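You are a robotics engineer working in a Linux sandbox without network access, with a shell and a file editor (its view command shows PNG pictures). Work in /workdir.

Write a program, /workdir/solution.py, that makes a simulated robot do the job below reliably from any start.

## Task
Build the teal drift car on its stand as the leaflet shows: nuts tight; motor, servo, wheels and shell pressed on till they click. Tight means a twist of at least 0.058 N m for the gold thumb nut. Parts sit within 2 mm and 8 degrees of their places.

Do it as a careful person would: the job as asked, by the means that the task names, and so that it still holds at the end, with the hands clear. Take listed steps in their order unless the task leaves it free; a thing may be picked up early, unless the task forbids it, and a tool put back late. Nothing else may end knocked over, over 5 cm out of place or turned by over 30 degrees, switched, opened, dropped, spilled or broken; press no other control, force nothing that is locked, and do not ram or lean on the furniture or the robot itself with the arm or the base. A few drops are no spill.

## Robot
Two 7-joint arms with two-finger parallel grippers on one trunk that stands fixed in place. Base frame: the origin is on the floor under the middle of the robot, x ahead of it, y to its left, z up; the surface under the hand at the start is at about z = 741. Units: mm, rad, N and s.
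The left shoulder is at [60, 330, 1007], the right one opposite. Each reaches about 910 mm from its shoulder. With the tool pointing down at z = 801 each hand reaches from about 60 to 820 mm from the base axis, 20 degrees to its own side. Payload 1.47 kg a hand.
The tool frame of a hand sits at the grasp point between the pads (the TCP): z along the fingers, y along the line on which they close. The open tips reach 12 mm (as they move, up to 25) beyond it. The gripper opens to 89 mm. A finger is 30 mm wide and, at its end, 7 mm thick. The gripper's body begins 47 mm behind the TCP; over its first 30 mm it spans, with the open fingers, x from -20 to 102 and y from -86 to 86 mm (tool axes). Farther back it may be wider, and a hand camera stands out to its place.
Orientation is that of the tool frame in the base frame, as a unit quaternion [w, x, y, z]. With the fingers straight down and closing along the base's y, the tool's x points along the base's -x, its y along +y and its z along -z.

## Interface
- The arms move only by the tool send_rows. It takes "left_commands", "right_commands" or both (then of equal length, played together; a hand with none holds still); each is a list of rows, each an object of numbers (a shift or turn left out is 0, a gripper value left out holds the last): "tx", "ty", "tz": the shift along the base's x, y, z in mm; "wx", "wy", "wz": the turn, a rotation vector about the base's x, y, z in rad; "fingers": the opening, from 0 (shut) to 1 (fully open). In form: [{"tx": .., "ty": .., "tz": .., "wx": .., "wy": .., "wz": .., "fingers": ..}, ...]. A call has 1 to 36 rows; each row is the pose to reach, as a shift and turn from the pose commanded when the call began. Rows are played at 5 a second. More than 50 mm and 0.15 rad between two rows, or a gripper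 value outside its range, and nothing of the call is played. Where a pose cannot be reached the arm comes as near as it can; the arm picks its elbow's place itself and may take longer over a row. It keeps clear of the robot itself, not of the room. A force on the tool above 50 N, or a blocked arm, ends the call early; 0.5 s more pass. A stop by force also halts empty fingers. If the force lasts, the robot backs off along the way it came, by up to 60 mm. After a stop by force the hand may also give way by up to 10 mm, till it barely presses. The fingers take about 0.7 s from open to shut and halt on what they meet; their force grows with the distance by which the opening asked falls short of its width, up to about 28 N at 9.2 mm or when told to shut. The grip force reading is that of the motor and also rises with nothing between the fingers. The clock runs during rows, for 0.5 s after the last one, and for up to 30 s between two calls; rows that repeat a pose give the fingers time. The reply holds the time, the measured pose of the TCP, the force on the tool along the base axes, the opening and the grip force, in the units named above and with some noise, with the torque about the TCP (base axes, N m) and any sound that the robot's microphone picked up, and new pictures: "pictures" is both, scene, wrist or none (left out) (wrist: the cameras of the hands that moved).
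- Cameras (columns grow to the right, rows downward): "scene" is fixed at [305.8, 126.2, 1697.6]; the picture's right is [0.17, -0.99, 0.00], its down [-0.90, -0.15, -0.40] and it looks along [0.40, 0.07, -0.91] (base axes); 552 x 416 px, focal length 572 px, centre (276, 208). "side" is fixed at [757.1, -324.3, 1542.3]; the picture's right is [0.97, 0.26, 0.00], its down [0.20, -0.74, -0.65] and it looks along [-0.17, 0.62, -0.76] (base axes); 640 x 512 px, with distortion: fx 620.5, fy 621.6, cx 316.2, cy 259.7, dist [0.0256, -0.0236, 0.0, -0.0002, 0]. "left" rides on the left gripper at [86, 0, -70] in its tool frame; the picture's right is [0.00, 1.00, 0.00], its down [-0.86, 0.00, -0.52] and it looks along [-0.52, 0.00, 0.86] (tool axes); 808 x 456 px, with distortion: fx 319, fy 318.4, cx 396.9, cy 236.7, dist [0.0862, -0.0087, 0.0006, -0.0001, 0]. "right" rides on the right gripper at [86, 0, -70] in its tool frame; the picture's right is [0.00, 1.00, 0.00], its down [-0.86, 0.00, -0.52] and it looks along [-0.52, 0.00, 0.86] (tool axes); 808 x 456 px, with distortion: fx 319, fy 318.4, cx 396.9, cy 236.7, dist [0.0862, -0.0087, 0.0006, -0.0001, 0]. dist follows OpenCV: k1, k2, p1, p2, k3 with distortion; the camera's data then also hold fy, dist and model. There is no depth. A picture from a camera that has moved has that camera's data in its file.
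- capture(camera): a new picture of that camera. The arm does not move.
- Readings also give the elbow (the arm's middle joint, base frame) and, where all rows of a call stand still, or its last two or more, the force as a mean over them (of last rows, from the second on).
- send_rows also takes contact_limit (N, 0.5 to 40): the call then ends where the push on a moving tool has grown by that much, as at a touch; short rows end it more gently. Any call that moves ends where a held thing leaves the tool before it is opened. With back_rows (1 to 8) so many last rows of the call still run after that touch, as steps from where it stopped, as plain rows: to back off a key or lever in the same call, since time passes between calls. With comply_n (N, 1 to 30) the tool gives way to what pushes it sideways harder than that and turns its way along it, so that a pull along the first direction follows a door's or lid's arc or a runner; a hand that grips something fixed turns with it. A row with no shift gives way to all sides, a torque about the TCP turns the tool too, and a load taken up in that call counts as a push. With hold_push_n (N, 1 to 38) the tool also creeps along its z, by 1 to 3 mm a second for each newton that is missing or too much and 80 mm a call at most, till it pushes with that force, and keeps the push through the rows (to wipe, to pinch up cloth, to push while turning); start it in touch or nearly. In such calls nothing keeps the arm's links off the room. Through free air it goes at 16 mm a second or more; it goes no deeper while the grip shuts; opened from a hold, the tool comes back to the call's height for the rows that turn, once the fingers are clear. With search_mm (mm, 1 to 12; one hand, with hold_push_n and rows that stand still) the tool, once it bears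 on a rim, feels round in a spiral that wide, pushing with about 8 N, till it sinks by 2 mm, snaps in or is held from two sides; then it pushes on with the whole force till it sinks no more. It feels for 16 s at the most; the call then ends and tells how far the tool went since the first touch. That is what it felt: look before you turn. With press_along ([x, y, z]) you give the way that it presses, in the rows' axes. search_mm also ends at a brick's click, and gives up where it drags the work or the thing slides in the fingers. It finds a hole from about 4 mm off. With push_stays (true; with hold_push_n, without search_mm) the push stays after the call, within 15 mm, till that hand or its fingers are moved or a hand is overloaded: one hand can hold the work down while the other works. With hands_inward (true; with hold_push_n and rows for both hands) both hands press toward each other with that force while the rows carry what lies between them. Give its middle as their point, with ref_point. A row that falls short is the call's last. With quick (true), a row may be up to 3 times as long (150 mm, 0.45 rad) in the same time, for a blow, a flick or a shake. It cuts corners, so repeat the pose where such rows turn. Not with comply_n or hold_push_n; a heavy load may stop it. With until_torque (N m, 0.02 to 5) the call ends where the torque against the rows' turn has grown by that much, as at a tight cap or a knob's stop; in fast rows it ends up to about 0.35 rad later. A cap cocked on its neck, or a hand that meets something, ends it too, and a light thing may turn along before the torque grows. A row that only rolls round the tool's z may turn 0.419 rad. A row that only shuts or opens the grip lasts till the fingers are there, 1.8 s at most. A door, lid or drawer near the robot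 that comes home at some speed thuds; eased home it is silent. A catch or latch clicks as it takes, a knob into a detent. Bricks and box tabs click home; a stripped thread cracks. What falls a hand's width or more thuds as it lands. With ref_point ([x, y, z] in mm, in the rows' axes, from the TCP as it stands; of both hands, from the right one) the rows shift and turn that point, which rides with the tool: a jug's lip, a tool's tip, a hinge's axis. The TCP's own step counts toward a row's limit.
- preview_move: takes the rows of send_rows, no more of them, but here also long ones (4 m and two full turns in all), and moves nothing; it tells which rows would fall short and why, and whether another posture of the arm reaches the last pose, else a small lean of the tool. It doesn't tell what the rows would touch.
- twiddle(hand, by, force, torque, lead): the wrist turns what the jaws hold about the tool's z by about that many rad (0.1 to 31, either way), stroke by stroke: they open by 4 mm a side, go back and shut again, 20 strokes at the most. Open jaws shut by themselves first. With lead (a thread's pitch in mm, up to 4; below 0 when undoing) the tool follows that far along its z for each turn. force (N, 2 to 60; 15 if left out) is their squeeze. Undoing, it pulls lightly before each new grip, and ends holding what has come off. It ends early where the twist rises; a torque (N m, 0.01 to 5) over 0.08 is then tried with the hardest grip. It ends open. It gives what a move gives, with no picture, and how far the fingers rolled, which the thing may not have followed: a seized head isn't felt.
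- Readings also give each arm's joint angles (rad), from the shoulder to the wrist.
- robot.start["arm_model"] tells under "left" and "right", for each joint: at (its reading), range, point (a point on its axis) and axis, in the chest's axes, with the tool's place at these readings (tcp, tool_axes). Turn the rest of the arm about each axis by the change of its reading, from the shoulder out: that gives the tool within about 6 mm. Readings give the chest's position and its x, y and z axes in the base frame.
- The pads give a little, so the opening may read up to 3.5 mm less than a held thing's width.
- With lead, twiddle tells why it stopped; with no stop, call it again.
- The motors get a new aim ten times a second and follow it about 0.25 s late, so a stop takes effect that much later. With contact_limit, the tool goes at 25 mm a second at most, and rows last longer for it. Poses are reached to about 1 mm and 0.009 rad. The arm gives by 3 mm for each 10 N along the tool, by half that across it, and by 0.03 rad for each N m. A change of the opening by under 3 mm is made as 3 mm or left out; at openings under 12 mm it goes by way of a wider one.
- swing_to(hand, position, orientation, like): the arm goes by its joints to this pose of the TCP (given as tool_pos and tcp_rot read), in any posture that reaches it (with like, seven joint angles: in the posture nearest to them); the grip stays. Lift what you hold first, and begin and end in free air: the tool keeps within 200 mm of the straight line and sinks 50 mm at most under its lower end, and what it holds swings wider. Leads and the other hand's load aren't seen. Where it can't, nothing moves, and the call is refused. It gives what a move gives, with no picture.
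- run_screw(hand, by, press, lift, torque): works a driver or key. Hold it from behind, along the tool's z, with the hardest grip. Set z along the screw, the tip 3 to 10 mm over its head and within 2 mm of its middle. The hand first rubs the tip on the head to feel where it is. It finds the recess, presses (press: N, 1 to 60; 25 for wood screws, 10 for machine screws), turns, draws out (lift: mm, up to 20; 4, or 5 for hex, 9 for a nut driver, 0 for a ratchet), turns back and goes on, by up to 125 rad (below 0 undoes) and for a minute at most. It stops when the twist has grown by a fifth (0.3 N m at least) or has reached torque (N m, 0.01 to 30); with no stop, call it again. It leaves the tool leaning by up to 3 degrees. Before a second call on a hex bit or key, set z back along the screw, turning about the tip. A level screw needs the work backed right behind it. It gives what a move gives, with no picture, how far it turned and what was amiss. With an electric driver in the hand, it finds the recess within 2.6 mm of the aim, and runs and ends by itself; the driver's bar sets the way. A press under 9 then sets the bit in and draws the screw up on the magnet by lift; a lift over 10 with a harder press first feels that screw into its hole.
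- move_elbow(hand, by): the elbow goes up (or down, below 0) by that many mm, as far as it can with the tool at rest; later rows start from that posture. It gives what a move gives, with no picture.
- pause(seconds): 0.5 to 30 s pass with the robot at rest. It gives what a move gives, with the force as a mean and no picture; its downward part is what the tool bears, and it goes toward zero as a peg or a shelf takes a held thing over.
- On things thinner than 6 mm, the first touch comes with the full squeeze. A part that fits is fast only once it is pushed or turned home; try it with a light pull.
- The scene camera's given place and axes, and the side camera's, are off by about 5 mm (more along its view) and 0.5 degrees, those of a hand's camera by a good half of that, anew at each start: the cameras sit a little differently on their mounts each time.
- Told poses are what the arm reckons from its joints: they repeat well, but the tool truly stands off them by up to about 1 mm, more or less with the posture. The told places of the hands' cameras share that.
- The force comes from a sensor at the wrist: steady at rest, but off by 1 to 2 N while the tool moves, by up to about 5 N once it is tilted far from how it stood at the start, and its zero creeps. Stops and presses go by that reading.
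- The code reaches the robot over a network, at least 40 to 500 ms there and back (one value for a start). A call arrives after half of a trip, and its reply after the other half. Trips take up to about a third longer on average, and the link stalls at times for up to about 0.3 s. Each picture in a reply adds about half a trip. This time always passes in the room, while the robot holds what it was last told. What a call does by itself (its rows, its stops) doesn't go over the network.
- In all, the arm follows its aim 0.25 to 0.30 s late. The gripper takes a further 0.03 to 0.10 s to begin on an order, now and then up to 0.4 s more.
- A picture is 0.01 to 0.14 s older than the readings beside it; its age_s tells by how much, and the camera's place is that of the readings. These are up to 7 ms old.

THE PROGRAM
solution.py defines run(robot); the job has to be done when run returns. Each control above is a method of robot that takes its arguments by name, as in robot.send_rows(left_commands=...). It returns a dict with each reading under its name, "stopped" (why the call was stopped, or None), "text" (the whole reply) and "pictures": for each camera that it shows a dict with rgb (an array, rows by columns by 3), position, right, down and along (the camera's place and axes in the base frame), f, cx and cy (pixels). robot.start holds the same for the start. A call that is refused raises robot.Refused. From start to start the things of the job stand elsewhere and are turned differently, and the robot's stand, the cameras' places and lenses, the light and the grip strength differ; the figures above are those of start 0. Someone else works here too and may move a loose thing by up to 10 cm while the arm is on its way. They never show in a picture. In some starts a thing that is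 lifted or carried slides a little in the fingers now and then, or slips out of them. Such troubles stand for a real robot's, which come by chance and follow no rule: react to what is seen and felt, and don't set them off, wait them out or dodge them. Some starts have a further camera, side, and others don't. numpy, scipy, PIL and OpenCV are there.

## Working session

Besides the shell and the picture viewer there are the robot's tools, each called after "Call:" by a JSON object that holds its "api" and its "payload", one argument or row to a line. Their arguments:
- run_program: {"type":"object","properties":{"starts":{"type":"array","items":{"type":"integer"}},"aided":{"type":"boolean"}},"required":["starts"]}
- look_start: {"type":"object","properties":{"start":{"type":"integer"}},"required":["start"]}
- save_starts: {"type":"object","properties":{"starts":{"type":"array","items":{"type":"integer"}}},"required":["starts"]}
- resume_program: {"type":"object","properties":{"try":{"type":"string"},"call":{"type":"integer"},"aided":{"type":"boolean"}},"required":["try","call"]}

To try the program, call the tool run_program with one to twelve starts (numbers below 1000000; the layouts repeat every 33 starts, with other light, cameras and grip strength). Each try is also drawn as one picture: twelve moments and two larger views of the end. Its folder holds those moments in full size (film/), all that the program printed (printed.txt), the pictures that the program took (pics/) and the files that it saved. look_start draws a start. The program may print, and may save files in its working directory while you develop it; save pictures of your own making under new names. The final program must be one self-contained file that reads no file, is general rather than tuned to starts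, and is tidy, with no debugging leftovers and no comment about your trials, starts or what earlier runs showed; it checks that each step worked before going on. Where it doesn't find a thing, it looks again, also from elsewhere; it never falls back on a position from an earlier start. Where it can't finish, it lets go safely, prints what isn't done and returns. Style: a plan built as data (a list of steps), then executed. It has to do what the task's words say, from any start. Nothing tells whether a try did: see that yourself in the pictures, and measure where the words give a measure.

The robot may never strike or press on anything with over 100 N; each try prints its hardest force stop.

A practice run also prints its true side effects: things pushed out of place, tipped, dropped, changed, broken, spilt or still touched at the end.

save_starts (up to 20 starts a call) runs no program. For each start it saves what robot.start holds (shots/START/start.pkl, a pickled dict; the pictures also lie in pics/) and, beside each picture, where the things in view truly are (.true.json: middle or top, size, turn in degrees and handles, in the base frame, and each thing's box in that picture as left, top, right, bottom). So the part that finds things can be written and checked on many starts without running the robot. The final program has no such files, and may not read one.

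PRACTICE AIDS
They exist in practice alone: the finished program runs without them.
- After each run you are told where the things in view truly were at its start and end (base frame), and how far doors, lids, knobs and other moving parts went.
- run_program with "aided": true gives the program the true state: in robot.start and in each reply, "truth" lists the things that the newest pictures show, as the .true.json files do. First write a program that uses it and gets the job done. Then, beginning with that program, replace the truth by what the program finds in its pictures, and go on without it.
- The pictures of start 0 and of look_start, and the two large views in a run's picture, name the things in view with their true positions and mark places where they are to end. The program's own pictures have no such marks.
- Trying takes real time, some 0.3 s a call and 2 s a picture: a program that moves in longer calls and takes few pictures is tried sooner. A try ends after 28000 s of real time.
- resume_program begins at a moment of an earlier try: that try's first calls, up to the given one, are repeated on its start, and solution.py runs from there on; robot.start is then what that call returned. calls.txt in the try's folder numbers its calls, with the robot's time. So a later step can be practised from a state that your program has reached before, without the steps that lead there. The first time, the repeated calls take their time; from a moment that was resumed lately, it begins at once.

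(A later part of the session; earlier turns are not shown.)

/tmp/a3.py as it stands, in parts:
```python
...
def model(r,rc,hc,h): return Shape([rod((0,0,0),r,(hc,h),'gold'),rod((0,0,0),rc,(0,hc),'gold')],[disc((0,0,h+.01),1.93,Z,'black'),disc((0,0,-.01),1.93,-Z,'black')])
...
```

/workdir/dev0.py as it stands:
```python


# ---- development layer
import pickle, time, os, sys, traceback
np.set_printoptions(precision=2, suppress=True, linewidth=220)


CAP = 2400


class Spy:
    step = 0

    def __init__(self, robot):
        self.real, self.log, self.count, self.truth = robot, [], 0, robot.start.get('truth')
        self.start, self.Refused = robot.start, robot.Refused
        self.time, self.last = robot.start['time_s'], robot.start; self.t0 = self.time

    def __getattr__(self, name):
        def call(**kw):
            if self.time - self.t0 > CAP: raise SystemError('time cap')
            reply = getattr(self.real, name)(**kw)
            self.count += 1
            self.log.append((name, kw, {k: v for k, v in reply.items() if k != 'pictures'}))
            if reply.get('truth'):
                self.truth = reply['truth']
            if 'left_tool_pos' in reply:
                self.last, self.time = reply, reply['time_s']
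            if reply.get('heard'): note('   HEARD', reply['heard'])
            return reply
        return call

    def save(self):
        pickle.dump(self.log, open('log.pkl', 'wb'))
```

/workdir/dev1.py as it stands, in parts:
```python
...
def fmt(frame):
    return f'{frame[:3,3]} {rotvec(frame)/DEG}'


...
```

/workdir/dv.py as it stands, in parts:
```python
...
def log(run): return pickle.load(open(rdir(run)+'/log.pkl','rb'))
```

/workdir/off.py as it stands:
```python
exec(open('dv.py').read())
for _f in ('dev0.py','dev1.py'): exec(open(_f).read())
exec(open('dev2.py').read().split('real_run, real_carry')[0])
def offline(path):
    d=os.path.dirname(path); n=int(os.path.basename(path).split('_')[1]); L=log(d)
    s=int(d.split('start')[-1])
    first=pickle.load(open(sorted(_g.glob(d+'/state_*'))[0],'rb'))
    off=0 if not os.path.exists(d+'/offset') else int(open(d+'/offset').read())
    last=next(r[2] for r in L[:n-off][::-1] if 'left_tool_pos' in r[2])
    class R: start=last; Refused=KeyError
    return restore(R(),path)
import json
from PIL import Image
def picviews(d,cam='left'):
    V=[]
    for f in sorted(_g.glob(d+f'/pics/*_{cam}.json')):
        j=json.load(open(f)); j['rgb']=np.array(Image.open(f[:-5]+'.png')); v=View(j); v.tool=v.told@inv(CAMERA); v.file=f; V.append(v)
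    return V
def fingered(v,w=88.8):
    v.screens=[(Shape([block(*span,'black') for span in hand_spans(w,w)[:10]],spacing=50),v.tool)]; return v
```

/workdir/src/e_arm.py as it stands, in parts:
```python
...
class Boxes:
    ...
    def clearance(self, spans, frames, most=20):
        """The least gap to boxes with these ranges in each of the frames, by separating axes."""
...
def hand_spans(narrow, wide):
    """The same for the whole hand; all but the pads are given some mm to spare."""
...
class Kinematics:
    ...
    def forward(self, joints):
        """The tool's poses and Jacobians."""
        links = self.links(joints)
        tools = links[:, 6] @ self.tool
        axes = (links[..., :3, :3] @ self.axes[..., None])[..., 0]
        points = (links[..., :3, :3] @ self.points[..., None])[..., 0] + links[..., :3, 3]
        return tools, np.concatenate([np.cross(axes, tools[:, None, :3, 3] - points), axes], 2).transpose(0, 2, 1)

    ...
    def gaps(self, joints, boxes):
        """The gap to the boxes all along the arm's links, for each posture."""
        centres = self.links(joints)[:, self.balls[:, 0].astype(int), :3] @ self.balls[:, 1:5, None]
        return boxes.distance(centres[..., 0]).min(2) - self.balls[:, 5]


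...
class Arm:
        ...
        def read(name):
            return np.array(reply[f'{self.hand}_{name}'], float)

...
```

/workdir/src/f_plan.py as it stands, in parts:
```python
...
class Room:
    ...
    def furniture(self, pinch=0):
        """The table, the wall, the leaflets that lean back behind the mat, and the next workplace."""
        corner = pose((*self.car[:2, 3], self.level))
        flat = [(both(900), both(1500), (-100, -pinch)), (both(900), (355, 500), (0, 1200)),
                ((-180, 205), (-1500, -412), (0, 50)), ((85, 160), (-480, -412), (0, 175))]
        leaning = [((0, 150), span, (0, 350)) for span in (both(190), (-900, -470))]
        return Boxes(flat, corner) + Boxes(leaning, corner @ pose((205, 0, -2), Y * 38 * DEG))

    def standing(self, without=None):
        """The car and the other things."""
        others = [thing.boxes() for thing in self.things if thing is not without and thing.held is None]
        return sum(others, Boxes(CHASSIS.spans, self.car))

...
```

```bash
cd /workdir && sed -n 10,60p runs/027_start57/notes.txt | cut -c1-220; cat runs/027_start57/printed.txt | head -30; grep -n "swing_to" runs/027_start57/calls.txt | sed -n 1,5p
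```

```text
[21 47s]   down [-0.24 -0.3  -0.22  0.23 -0.   -0.02] [ 0.   0.1 -0.2] None
[27 54s] INJECTED DROP wheel seat [608.83 158.64 841.55]
[28 55s]    HEARD thud
[28 55s] TROUBLE injected drop
[53 95s]   examined wheel [570.95 238.62 758.3 ] [570.17 238.51 758.6 ] [   4.16 -124.32 -123.84] 0.57
[65 116s]   examined wheel [628.61 -12.46 758.33] [629.02 -12.25 758.65] [ -20.67  118.49 -118.7 ] 0.60
[78 134s]   examined wheel [670.6    1.34 758.33] [670.85   2.03 758.64] [89.98 14.18 14.52] 0.59
[83 144s]   REFUSED [ 1.16  0.94  0.02  1.12 -0.37  1.37 -2.37] [ 1.09  1.04  0.    0.93 -0.16  1.49 -0.45]
[84 148s] TROUBLE a move was refused (it found no way there; nothing moved)
[108 185s]   examined wheel [570.87 238.79 758.33] [570.31 238.48 759.  ] [   7.36 -126.   -123.96] 0.57
[122 205s]   examined wheel [628.74 -12.4  758.32] [629.08 -12.14 758.59] [88.48 13.37 13.99] 0.60
[135 225s]   examined wheel [670.74   1.38 758.29] [670.87   1.9  758.73] [ -13.19  117.18 -115.33] 0.60
[140 235s]   REFUSED [ 1.14  0.94  0.05  1.13 -0.39  1.36 -2.36] [ 1.09  1.03  0.    0.93 -0.16  1.49 -0.44]
[141 239s] TROUBLE a move was refused (it found no way there; nothing moved)
[166 277s]   examined wheel [570.73 238.52 757.92] [570.08 238.47 758.76] [   8.79 -126.82 -126.25] 0.57
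[180 297s]   examined wheel [628.46 -12.76 758.18] [629.05 -12.08 758.66] [88.33 14.34 14.18] 0.60
[192 316s]   examined wheel [670.47   0.96 758.16] [670.82   1.61 758.3 ] [ -23.02  119.53 -118.93] 0.57
[197 326s]   REFUSED [ 1.15  0.93  0.04  1.14 -0.39  1.36 -2.35] [ 1.09  1.03  0.    0.94 -0.16  1.49 -0.44]
[198 331s] TROUBLE a move was refused (it found no way there; nothing moved)
[222 370s]   examined wheel [570.9  238.76 758.14] [570.29 238.79 758.81] [   5.24 -123.86 -123.8 ] 0.57
[233 389s]   examined wheel [628.65 -12.48 758.25] [629.11 -12.12 759.02] [89.71 14.77 13.09] 0.58
[245 407s]   examined wheel [670.61   1.43 758.3 ] [670.9    1.78 758.59] [ -21.47  119.04 -118.38] 0.59
[250 418s]   REFUSED [ 1.16  0.94  0.03  1.13 -0.38  1.37 -2.36] [ 1.09  1.04  0.    0.93 -0.16  1.49 -0.44]
[251 423s] TROUBLE a move was refused (it found no way there; nothing moved)
[252 424s]   REFUSED [ 1.22  1.02 -0.2   0.98 -0.04  1.45 -0.98] [ 0.16 -0.31  0.    2.71 -0.23  0.31  0.36]
[253 431s] TROUBLE stopped in row 33 (left hand): the arm was blocked (forearm on something outside)
[253 431s] FAILED press the front right wheel on
[255 434s] == press the rear right wheel on
[255 434s]  take wheel left at [570.9  238.76 758.14] cost 0.7 axis 0 off 4 depth 3.0 tilt 0 open +12
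[258 440s]   shows 0.40
[258 440s]   hover [ 0.1  -0.22 -0.21  0.03 -0.11  0.11]
[260 442s]   near [-0.7   0.01 -0.15 -0.   -0.31 -0.  ] 0.94
[260 442s]   shows 0.58
[261 444s]   down [ 0.08  0.45  0.21  0.01 -0.32 -0.09] [ 0.1  0.3 -0.2] None
[265 450s] INJECTED DROP wheel way [672.   182.78 831.48]
[266 451s] TROUBLE injected drop
[291 492s]   examined wheel [628.63 -12.5  758.49] [629.07 -12.04 758.31] [89.06 14.48 13.51] 0.62
[304 511s]   examined wheel [670.59   1.4  758.49] [670.78   2.03 759.16] [ -12.78  118.06 -113.27] 0.58
[309 521s]   REFUSED [ 1.15  0.94  0.04  1.13 -0.38  1.36 -2.35] [ 1.09  1.04  0.    0.92 -0.16  1.49 -0.44]
[310 525s] TROUBLE a move was refused (it found no way there; nothing moved)
[311 526s]   REFUSED [ 1.2   1.02 -0.18  0.98 -0.07  1.45 -1.05] [ 0.16 -0.31  0.    2.71 -0.23  0.31  0.36]
[312 534s] TROUBLE stopped in row 32 (left hand): the arm was blocked (forearm on something outside)
[339 573s]   examined wheel [628.39 -12.5  758.41] [629.   -12.04 758.66] [89.27 13.06 15.07] 0.58
[352 592s]   examined wheel [670.41   1.22 758.37] [670.84   1.86 758.81] [ -16.67  117.24 -116.35] 0.59
[357 603s]   REFUSED [ 1.14  0.94  0.05  1.14 -0.39  1.36 -2.36] [ 1.09  1.03  0.    0.95 -0.16  1.48 -0.44]
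[358 608s] TROUBLE a move was refused (it found no way there; nothing moved)
[385 648s]   examined wheel [628.63 -12.28 758.34] [629.09 -11.94 758.67] [ -15.91  117.49 -115.08] 0.60
[397 667s]   examined wheel [670.6    1.59 758.33] [670.75   1.64 758.21] [91.59 15.65 12.04] 0.55
[402 677s]   REFUSED [ 1.14  0.94  0.06  1.13 -0.39  1.37 -2.35] [ 1.09  1.03  0.    0.93 -0.16  1.49 -0.44]
[403 682s] TROUBLE a move was refused (it found no way there; nothing moved)
[427 720s]   examined wheel [628.5  -12.23 758.61] [629.09 -11.93 758.6 ] [89.63 16.42 10.04] 0.60
press the front right wheel on: injected drop
press the front right wheel on: a move was refused (it found no way there; nothing moved)
press the front right wheel on: a move was refused (it found no way there; nothing moved)
press the front right wheel on: a move was refused (it found no way there; nothing moved)
press the front right wheel on: a move was refused (it found no way there; nothing moved)
press the front right wheel on: stopped in row 33 (left hand): the arm was blocked (forearm on something outside)
FAILED press the front right wheel on
press the rear right wheel on: injected drop
press the rear right wheel on: a move was refused (it found no way there; nothing moved)
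press the rear right wheel on: stopped in row 32 (left hand): the arm was blocked (forearm on something outside)
press the rear right wheel on: a move was refused (it found no way there; nothing moved)
press the rear right wheel on: a move was refused (it found no way there; nothing moved)
press the rear right wheel on: a move was refused (it found no way there; nothing moved)
FAILED press the rear right wheel on
press the front left wheel on: injected drop
press the front left wheel on: a move was refused (it found no way there; nothing moved)
press the front left wheel on: a move was refused (it found no way there; nothing moved)
press the front left wheel on: a move was refused (it found no way there; nothing moved)
press the front left wheel on: stopped in row 32 (left hand): the arm was blocked (forearm on something outside)
press the front left wheel on: stopped (left hand): the arm was blocked (forearm on something outside)
FAILED press the front left wheel on
press the rear left wheel on: injected drop
press the rear left wheel on: a move was refused (it found no way there; nothing moved)
press the rear left wheel on: a move was refused (it found no way there; nothing moved)
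press the rear left wheel on: a move was refused (it found no way there; nothing moved)
press the rear left wheel on: a move was refused (it found no way there; nothing moved)
press the rear left wheel on: stopped in row 31 (left hand): the arm was blocked (forearm on something outside)
FAILED press the rear left wheel on
2:2 3.8 s swing_to
3:3 7.5 s swing_to
5:5 9.8 s swing_to
7:7 11.5 s swing_to
9:9 13.7 s swing_to
```

```bash
cd /workdir && grep -h REFUSED runs/02[3-7]*/notes.txt | cut -c1-200 | sort | uniq | head -50
```

```text
[140 235s]   REFUSED [ 1.14  0.94  0.05  1.13 -0.39  1.36 -2.36] [ 1.09  1.03  0.    0.93 -0.16  1.49 -0.44]
[197 326s]   REFUSED [ 1.15  0.93  0.04  1.14 -0.39  1.36 -2.35] [ 1.09  1.03  0.    0.94 -0.16  1.49 -0.44]
[214 433s]   REFUSED [ 1.16  0.95  0.04  1.1  -0.38  1.38 -2.35] [ 1.1   1.04  0.    0.9  -0.16  1.51 -0.44]
[250 418s]   REFUSED [ 1.16  0.94  0.03  1.13 -0.38  1.37 -2.36] [ 1.09  1.04  0.    0.93 -0.16  1.49 -0.44]
[252 424s]   REFUSED [ 1.22  1.02 -0.2   0.98 -0.04  1.45 -0.98] [ 0.16 -0.31  0.    2.71 -0.23  0.31  0.36]
[309 521s]   REFUSED [ 1.15  0.94  0.04  1.13 -0.38  1.36 -2.35] [ 1.09  1.04  0.    0.92 -0.16  1.49 -0.44]
[311 526s]   REFUSED [ 1.2   1.02 -0.18  0.98 -0.07  1.45 -1.05] [ 0.16 -0.31  0.    2.71 -0.23  0.31  0.36]
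[357 603s]   REFUSED [ 1.14  0.94  0.05  1.14 -0.39  1.36 -2.36] [ 1.09  1.03  0.    0.95 -0.16  1.48 -0.44]
[402 677s]   REFUSED [ 1.14  0.94  0.06  1.13 -0.39  1.37 -2.35] [ 1.09  1.03  0.    0.93 -0.16  1.49 -0.44]
[444 748s]   REFUSED [ 1.15  0.94  0.04  1.13 -0.38  1.36 -2.35] [ 1.09  1.04  0.    0.93 -0.16  1.49 -0.44]
[489 825s]   REFUSED [ 1.14  0.94  0.04  1.13 -0.39  1.36 -2.35] [ 1.09  1.03  0.    0.94 -0.16  1.48 -0.44]
[519 874s]   REFUSED [ 1.16  0.94  0.02  1.13 -0.37  1.36 -2.36] [ 1.09  1.04  0.    0.92 -0.16  1.49 -0.44]
[549 922s]   REFUSED [ 1.14  0.94  0.05  1.13 -0.4   1.37 -2.35] [ 1.09  1.04  0.    0.93 -0.16  1.49 -0.44]
[551 928s]   REFUSED [ 1.2   1.02 -0.17  0.97 -0.07  1.46 -0.99] [ 0.16 -0.31  0.    2.71 -0.23  0.31  0.36]
[585 989s]   REFUSED [ 1.15  0.94  0.04  1.13 -0.38  1.37 -2.35] [ 1.09  1.03  0.    0.93 -0.16  1.49 -0.44]
[603 1018s]   REFUSED [ 1.15  0.94  0.04  1.14 -0.38  1.36 -2.35] [ 1.09  1.03  0.    0.93 -0.16  1.49 -0.44]
[621 1051s]   REFUSED [ 1.14  0.93  0.04  1.15 -0.38  1.35 -2.35] [ 1.09  1.03  0.    0.94 -0.16  1.49 -0.44]
[639 1085s]   REFUSED [ 1.14  0.94  0.05  1.13 -0.39  1.37 -2.35] [ 1.09  1.04  0.    0.92 -0.16  1.49 -0.44]
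[641 1090s]   REFUSED [ 1.19  1.02 -0.16  0.97 -0.09  1.46 -1.09] [ 0.16 -0.31  0.    2.71 -0.23  0.31  0.36]
[646 1394s]   REFUSED [ 1.15  0.95  0.04  1.11 -0.38  1.38 -2.35] [ 1.1   1.04  0.    0.92 -0.16  1.49 -0.44]
[648 1400s]   REFUSED [ 1.21  1.03 -0.18  0.95 -0.06  1.47 -1.02] [ 0.16 -0.31  0.    2.71 -0.23  0.31  0.36]
[689 1489s]   REFUSED [ 1.16  0.95  0.03  1.1  -0.37  1.38 -2.36] [ 1.1   1.05  0.    0.88 -0.16  1.52 -0.44]
[83 144s]   REFUSED [ 1.16  0.94  0.02  1.12 -0.37  1.37 -2.37] [ 1.09  1.04  0.    0.93 -0.16  1.49 -0.45]
```

```bash
cd /workdir && cat > /tmp/a.py <<'E'
exec(open('off.py').read())
L=log('runs/027_start57')
for i in range(78,88):
    n,kw,r=L[i]
    print(i+1,n,{k:(np.round(v,2) if k in('position','like') else len(v) if 'commands' in k else v) for k,v in kw.items() if k!='orientation'}, r.get('left_tool_pos'), r.get('left_joint angles'), r.get('stopped'))
print(L[83][2]['text'][:1500])
import glob
f=sorted(glob.glob('runs/027_start57/state_*'))
print(f[:6])
job,k=offline(f[1])
print(job.room.car[:3,3])
for q in ([1.16,0.94,0.02,1.12,-0.37,1.37,-2.37],[1.09,1.04,0,0.93,-0.16,1.49,-0.45],[1.22,1.02,-0.2,0.98,-0.04,1.45,-0.98]):
    q=np.array([q]);T=job.left.model.forward(q)[0]
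    print(fmt(T[0]),T[0][:3,2],job.room.furniture().clearance(hand_spans(88,88),T,99),job.room.standing().clearance(hand_spans(88,88),T,99),job.left.model.gaps(q,job.room.furniture()).min())
qs=np.linspace([1.16,0.94,0.02,1.12,-0.37,1.37,-2.37],[1.09,1.04,0,0.93,-0.16,1.49,-0.45],12);T=job.left.model.forward(qs)[0]
print(job.room.furniture().clearance(hand_spans(88,88),T,99),job.room.standing().clearance(hand_spans(88,88),T,99),job.left.model.gaps(qs,job.room.furniture()).min(1))
E
OMP_NUM_THREADS=1 python3 /tmp/a.py; ls runs/027_start57 | grep -v -E "^view|^state"
```

```text
79 send_rows {'left_commands': 2} [653.1, 11.0, 801.6] [0.503, 0.661, -0.009, 1.784, 0.07, 0.262, 1.482] None
80 swing_to {'hand': 'left', 'position': array([639.89,  18.11, 841.6 ]), 'like': array([ 0.5 ,  0.54, -0.01,  1.86,  0.06,  0.31,  1.49])} [639.8, 18.5, 841.4] [0.51, 0.539, -0.017, 1.855, 0.07, 0.311, 1.484] None
81 swing_to {'hand': 'left', 'position': array([ 374.21, -204.64,  820.09]), 'like': array([ 1.17,  0.91,  0.  ,  1.12, -0.35,  1.4 , -2.39])} [374.3, -204.8, 820.5] [1.129, 0.913, 0.066, 1.107, -0.401, 1.417, -2.365] None
82 swing_to {'hand': 'left', 'position': array([ 374.21, -204.64,  795.09]), 'like': array([ 1.17,  0.94,  0.  ,  1.14, -0.35,  1.35, -2.37])} [375.0, -204.6, 796.1] [1.155, 0.942, 0.019, 1.122, -0.37, 1.367, -2.365] None
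83 capture {'camera': 'left'} None None None
84 send_rows {'left_commands': 25} [382.8, -203.2, 796.6] [1.187, 1.016, -0.15, 0.981, -0.096, 1.447, -1.087] None
85 send_rows {'left_commands': 5, 'contact_limit': 8} [382.7, -203.2, 796.5] [1.187, 1.016, -0.15, 0.983, -0.096, 1.447, -1.087] None
86 swing_to {'hand': 'left', 'position': array([478.62, 264.73, 912.49]), 'like': array([ 0.16, -0.31,  0.  ,  2.71, -0.23,  0.31,  0.36])} [478.5, 264.6, 912.9] [0.171, -0.312, -0.017, 2.707, -0.234, 0.309, 0.363] None
87 capture {'camera': 'left'} None None None
88 swing_to {'hand': 'left', 'position': array([657.95, 254.6 , 918.15]), 'like': array([ 0.12,  0.22,  0.  ,  2.14, -0.26,  0.25,  0.35])} [658.6, 254.8, 918.0] [0.134, 0.225, -0.014, 2.131, -0.227, 0.258, 0.326] None
time_s: 148.3
left_tool_pos: [382.8, -203.2, 796.6]
left_tcp_rot: [0.111, -0.446, 0.876, 0.147]
left_wrist_force: [-0.4, -0.2, -1.2]
left_ft_torque: [0.08, -0.07, -0.02]
left_gripper_width: 88.7
left_grip_force: 0.0
left_joint angles: [1.187, 1.016, -0.15, 0.981, -0.096, 1.447, -1.087]
left_elbow: [171.2, 77.0, 1118.1]
left hand out of reach, approached as far as the arm can: row 18 (row 18: the arm would meet the other arm; short by 0.0 mm and 0.105 rad)
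right_tool_pos: [400.3, -400.0, 999.9]
right_tcp_rot: [-0.002, 1.0, 0.002, 0.0]
right_wrist_force: [-0.2, 0.0, 0.1]
right_ft_torque: [0.01, -0.01, -0.01]
right_gripper_width: 88.7
right_grip_force: 0.0
right_joint angles: [-0.19, -0.436, -0.014, 2.367, -0.002, 1.213, -0.204]
right_elbow: [-15.0, -315.9, 1295.0]
left joints allow a turn about the tool's z of: [1.92, -1.047]
chest position: [-0.1, 0.1, 1006.9]
chest axes: [[1.0, 0.0, 0.0], [0.0, 1.0, 0.0], [0.0, 0.0, 1.0]]
['runs/027_start57/state_0014_stock6.pkl', 'runs/027_start57/state_0255_step9.pkl', 'runs/027_start57/state_0447_step10.pkl', 'runs/027_start57/state_0555_step11.pkl']
[655.09 124.61 797.33]
[ 371.88 -207.34  798.9 ] [ 44.42 163.67  36.37] [ 0.21  0.37 -0.91] [24.12] [99.] 74.6624634963664
[ 381.2  -203.12  792.87] [-115.86  116.76   20.99] [-0.    0.35 -0.94] [34.53] [67.98] 69.9263628124213
[ 374.68 -206.78  795.7 ] [-83.74 142.55  23.83] [ 0.05  0.35 -0.93] [31.33] [83.62] 78.8393084619048
[24.12 23.22 22.84 22.94 23.46 24.36 25.57 27.05 28.72 30.56 32.5  34.53] [99.   99.   99.   99.   99.   99.   99.   88.3  79.42 67.94 68.92 67.98] [74.66 74.23 73.79 73.36 72.92 72.49 72.06 71.63 71.2  70.78 70.35 69.93]
calls.txt
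film
film.png
log.pkl
notes.txt
pics
printed.txt
solution.py
```

```bash
cd /workdir && grep -l -i "refused" runs/0[12]*/notes.txt runs/0*/printed.txt | sort -u | head -30; grep -i -B3 -A3 "refused" runs/02[0-6]*/notes.txt | cut -c1-230 | head -80
```

```text
runs/004_start1/printed.txt
runs/005_start9/printed.txt
runs/007_start27/printed.txt
runs/026_start35/notes.txt
runs/026_start35/printed.txt
runs/027_start36/notes.txt
runs/027_start36/printed.txt
runs/027_start57/notes.txt
runs/027_start57/printed.txt
runs/026_start35/notes.txt-[280 574s]   near [ 0.22 -0.08  0.02 -0.    0.    0.03] 0.86
runs/026_start35/notes.txt-[280 574s]   shows 0.58
runs/026_start35/notes.txt-[281 576s]   down [-0.34 -0.36 -0.31 -0.02  0.35  0.1 ] [-0.1  0.2  0.1] None
runs/026_start35/notes.txt:[283 580s] TROUBLE a move was refused (it found no way there; nothing moved)
runs/026_start35/notes.txt-[286 586s]   held [ 0.01  0.04 -1.41] [-0.02 -0.78  0.03] 0.57 24.80
runs/026_start35/notes.txt-[288 591s]   laid [-0.41 -0.63 -0.37  0.01  0.52 -0.21] [ 0.6  0.1 -0.2] stop
runs/026_start35/notes.txt-[290 595s]  relocating to [520.   -85.17 758.88] [ 73.7  -19.75 -25.49] 8.96 6.09
```

```bash
cd /workdir && sed -n '/\[27[0-9] /,/\[291 /p' runs/026_start35/notes.txt | cut -c1-200 | head -20; cat > /tmp/a.py <<'E'
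exec(open('off.py').read())
L=log('runs/026_start35')
for i in range(275,290):
    n,kw,r=L[i]
    print(i+1,n,{k:(np.round(v,2) if k in('position','like') else len(v) if 'commands' in k else v) for k,v in kw.items() if k!='orientation'}, r.get('left_tool_pos'), r.get('left_joint angles'), r.get('right_tool_pos'), r.get('right_joint angles'), r.get('stopped'))
E
OMP_NUM_THREADS=1 python3 /tmp/a.py
```

```text
[274 546s]   examined wheel [522.57 -94.42 746.38] [522.4  -94.28 746.63] [-0.02 -0.04 -1.03] 0.75
[275 550s]   examined wheel [957.76 410.66 752.19] None 0
[275 550s] stock shell(780,236,762) top d(681,72,754) rest(681,72,748) rack(614,14,747) rack(586,340,746) batte(513,243,748) bumpe(766,464,747) speed(432,151,745) servo(664,283,749) motor(552,142,750)
[275 550s]  relocating to [520.   -85.17 758.88] [ 44.48 -77.05 -99.45] 8.81 5.86
[275 550s]  take wheel left at [522.4  -94.28 746.63] cost 4.0 axis 0 off -10 depth 1.0 tilt 40 open +12
[278 571s]   shows 0.55
[278 571s]   options [np.float64(0.56)]
[278 571s]   hover [ 0.03  0.03 -0.03 -0.16 -0.02 -1.  ]
[280 574s]   near [ 0.22 -0.08  0.02 -0.    0.    0.03] 0.86
[280 574s]   shows 0.58
[281 576s]   down [-0.34 -0.36 -0.31 -0.02  0.35  0.1 ] [-0.1  0.2  0.1] None
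[283 580s] TROUBLE a move was refused (it found no way there; nothing moved)
[286 586s]   held [ 0.01  0.04 -1.41] [-0.02 -0.78  0.03] 0.57 24.80
[288 591s]   laid [-0.41 -0.63 -0.37  0.01  0.52 -0.21] [ 0.6  0.1 -0.2] stop
[290 595s]  relocating to [520.   -85.17 758.88] [ 73.7  -19.75 -25.49] 8.96 6.09
[290 595s]  take wheel left at [520.38 -85.67 746.31] cost 4.1 axis 0 off -10 depth 1.0 tilt 40 open +12
[294 614s]   shows 0.56
[294 614s]   options [np.float64(0.63)]
[294 614s]   hover [ 0.7  -0.16  0.2  -0.17 -0.04  0.22]
[296 617s]   near [ 0.1  -0.06  0.04 -0.01  0.    0.02] 0.81
276 send_rows {'left_commands': 2} [515.4, -80.9, 791.5] [0.747, 0.546, -0.017, 1.951, 0.37, 0.332, 2.494] [399.9, -399.7, 999.7] [-0.192, -0.438, -0.009, 2.368, -0.005, 1.211, -0.199] None
277 swing_to {'hand': 'left', 'position': array([498.18, -87.61, 811.88]), 'like': array([ 0.76,  0.47,  0.  ,  2.02, -1.54,  0.3 , -1.22])} [498.5, -87.8, 811.9] [0.763, 0.475, 0.002, 2.018, -1.539, 0.304, -1.225] [399.9, -399.7, 999.7] [-0.192, -0.438, -0.009, 2.368, -0.005, 1.211, -0.199] None
278 capture {'camera': 'left'} None None None None None
279 send_rows {'left_commands': 3, 'contact_limit': 5} [514.9, -92.4, 783.4] [0.756, 0.579, -0.014, 1.932, -1.623, 0.279, -1.154] [399.9, -399.7, 999.8] [-0.192, -0.438, -0.009, 2.368, -0.005, 1.211, -0.199] None
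280 capture {'camera': 'left'} None None None None None
281 send_rows {'left_commands': 5, 'contact_limit': 4} [515.0, -92.5, 771.6] [0.759, 0.609, -0.017, 1.916, -1.667, 0.279, -1.105] [399.9, -399.8, 999.8] [-0.192, -0.438, -0.009, 2.368, -0.005, 1.211, -0.199] None
282 send_rows {'left_commands': 2} [515.0, -92.5, 771.6] [0.759, 0.609, -0.017, 1.916, -1.667, 0.279, -1.105] [399.9, -399.7, 999.7] [-0.192, -0.438, -0.009, 2.368, -0.005, 1.211, -0.199] None
283 send_rows {'left_commands': 7} [498.2, -87.6, 811.0] [0.756, 0.476, 0.005, 2.018, -1.553, 0.298, -1.22] [399.9, -399.7, 999.7] [-0.192, -0.438, -0.009, 2.368, -0.005, 1.211, -0.199] None
284 send_rows {'left_commands': 5, 'contact_limit': 8} [498.2, -87.6, 841.1] [0.735, 0.405, 0.031, 2.047, -1.428, 0.311, -1.354] [399.9, -399.7, 999.7] [-0.192, -0.438, -0.009, 2.368, -0.005, 1.211, -0.199] None
285 swing_to {'hand': 'left', 'position': array([498.67, -97.88, 811.61]), 'like': array([ 0.98,  0.67,  0.  ,  1.66, -0.88,  0.98, -1.06])} [499.0, -97.7, 811.5] [0.963, 0.668, 0.016, 1.66, -0.89, 0.979, -1.056] [399.8, -400.0, 999.7] [-0.192, -0.438, -0.009, 2.368, -0.005, 1.211, -0.199] None
286 capture {'camera': 'left'} None None None None None
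287 send_rows {'left_commands': 3, 'contact_limit': 5} [515.0, -88.6, 779.0] [0.934, 0.735, 0.002, 1.646, -0.915, 0.915, -1.042] [399.9, -399.7, 999.8] [-0.192, -0.438, -0.009, 2.368, -0.005, 1.211, -0.199] None
288 send_rows {'left_commands': 6, 'contact_limit': 2.5} [514.8, -88.9, 771.2] [0.935, 0.75, 0.0, 1.642, -0.92, 0.908, -1.031] [399.9, -399.8, 999.8] [-0.192, -0.438, -0.009, 2.368, -0.005, 1.211, -0.199] stopped in row 6 (left hand): the force on the tool changed by as much as was asked; the commanded pose now lies on the row's line, as far along as the tool got
289 send_rows {'left_commands': 2} [514.8, -88.9, 771.2] [0.935, 0.75, 0.0, 1.642, -0.92, 0.906, -1.031] [399.9, -399.7, 999.7] [-0.192, -0.438, -0.009, 2.368, -0.005, 1.211, -0.199] None
290 send_rows {'left_commands': 6} [499.7, -97.0, 811.0] [0.951, 0.667, 0.026, 1.662, -0.885, 0.976, -1.066] [399.9, -399.8, 999.7] [-0.192, -0.438, -0.009, 2.368, -0.005, 1.211, -0.199] None
```

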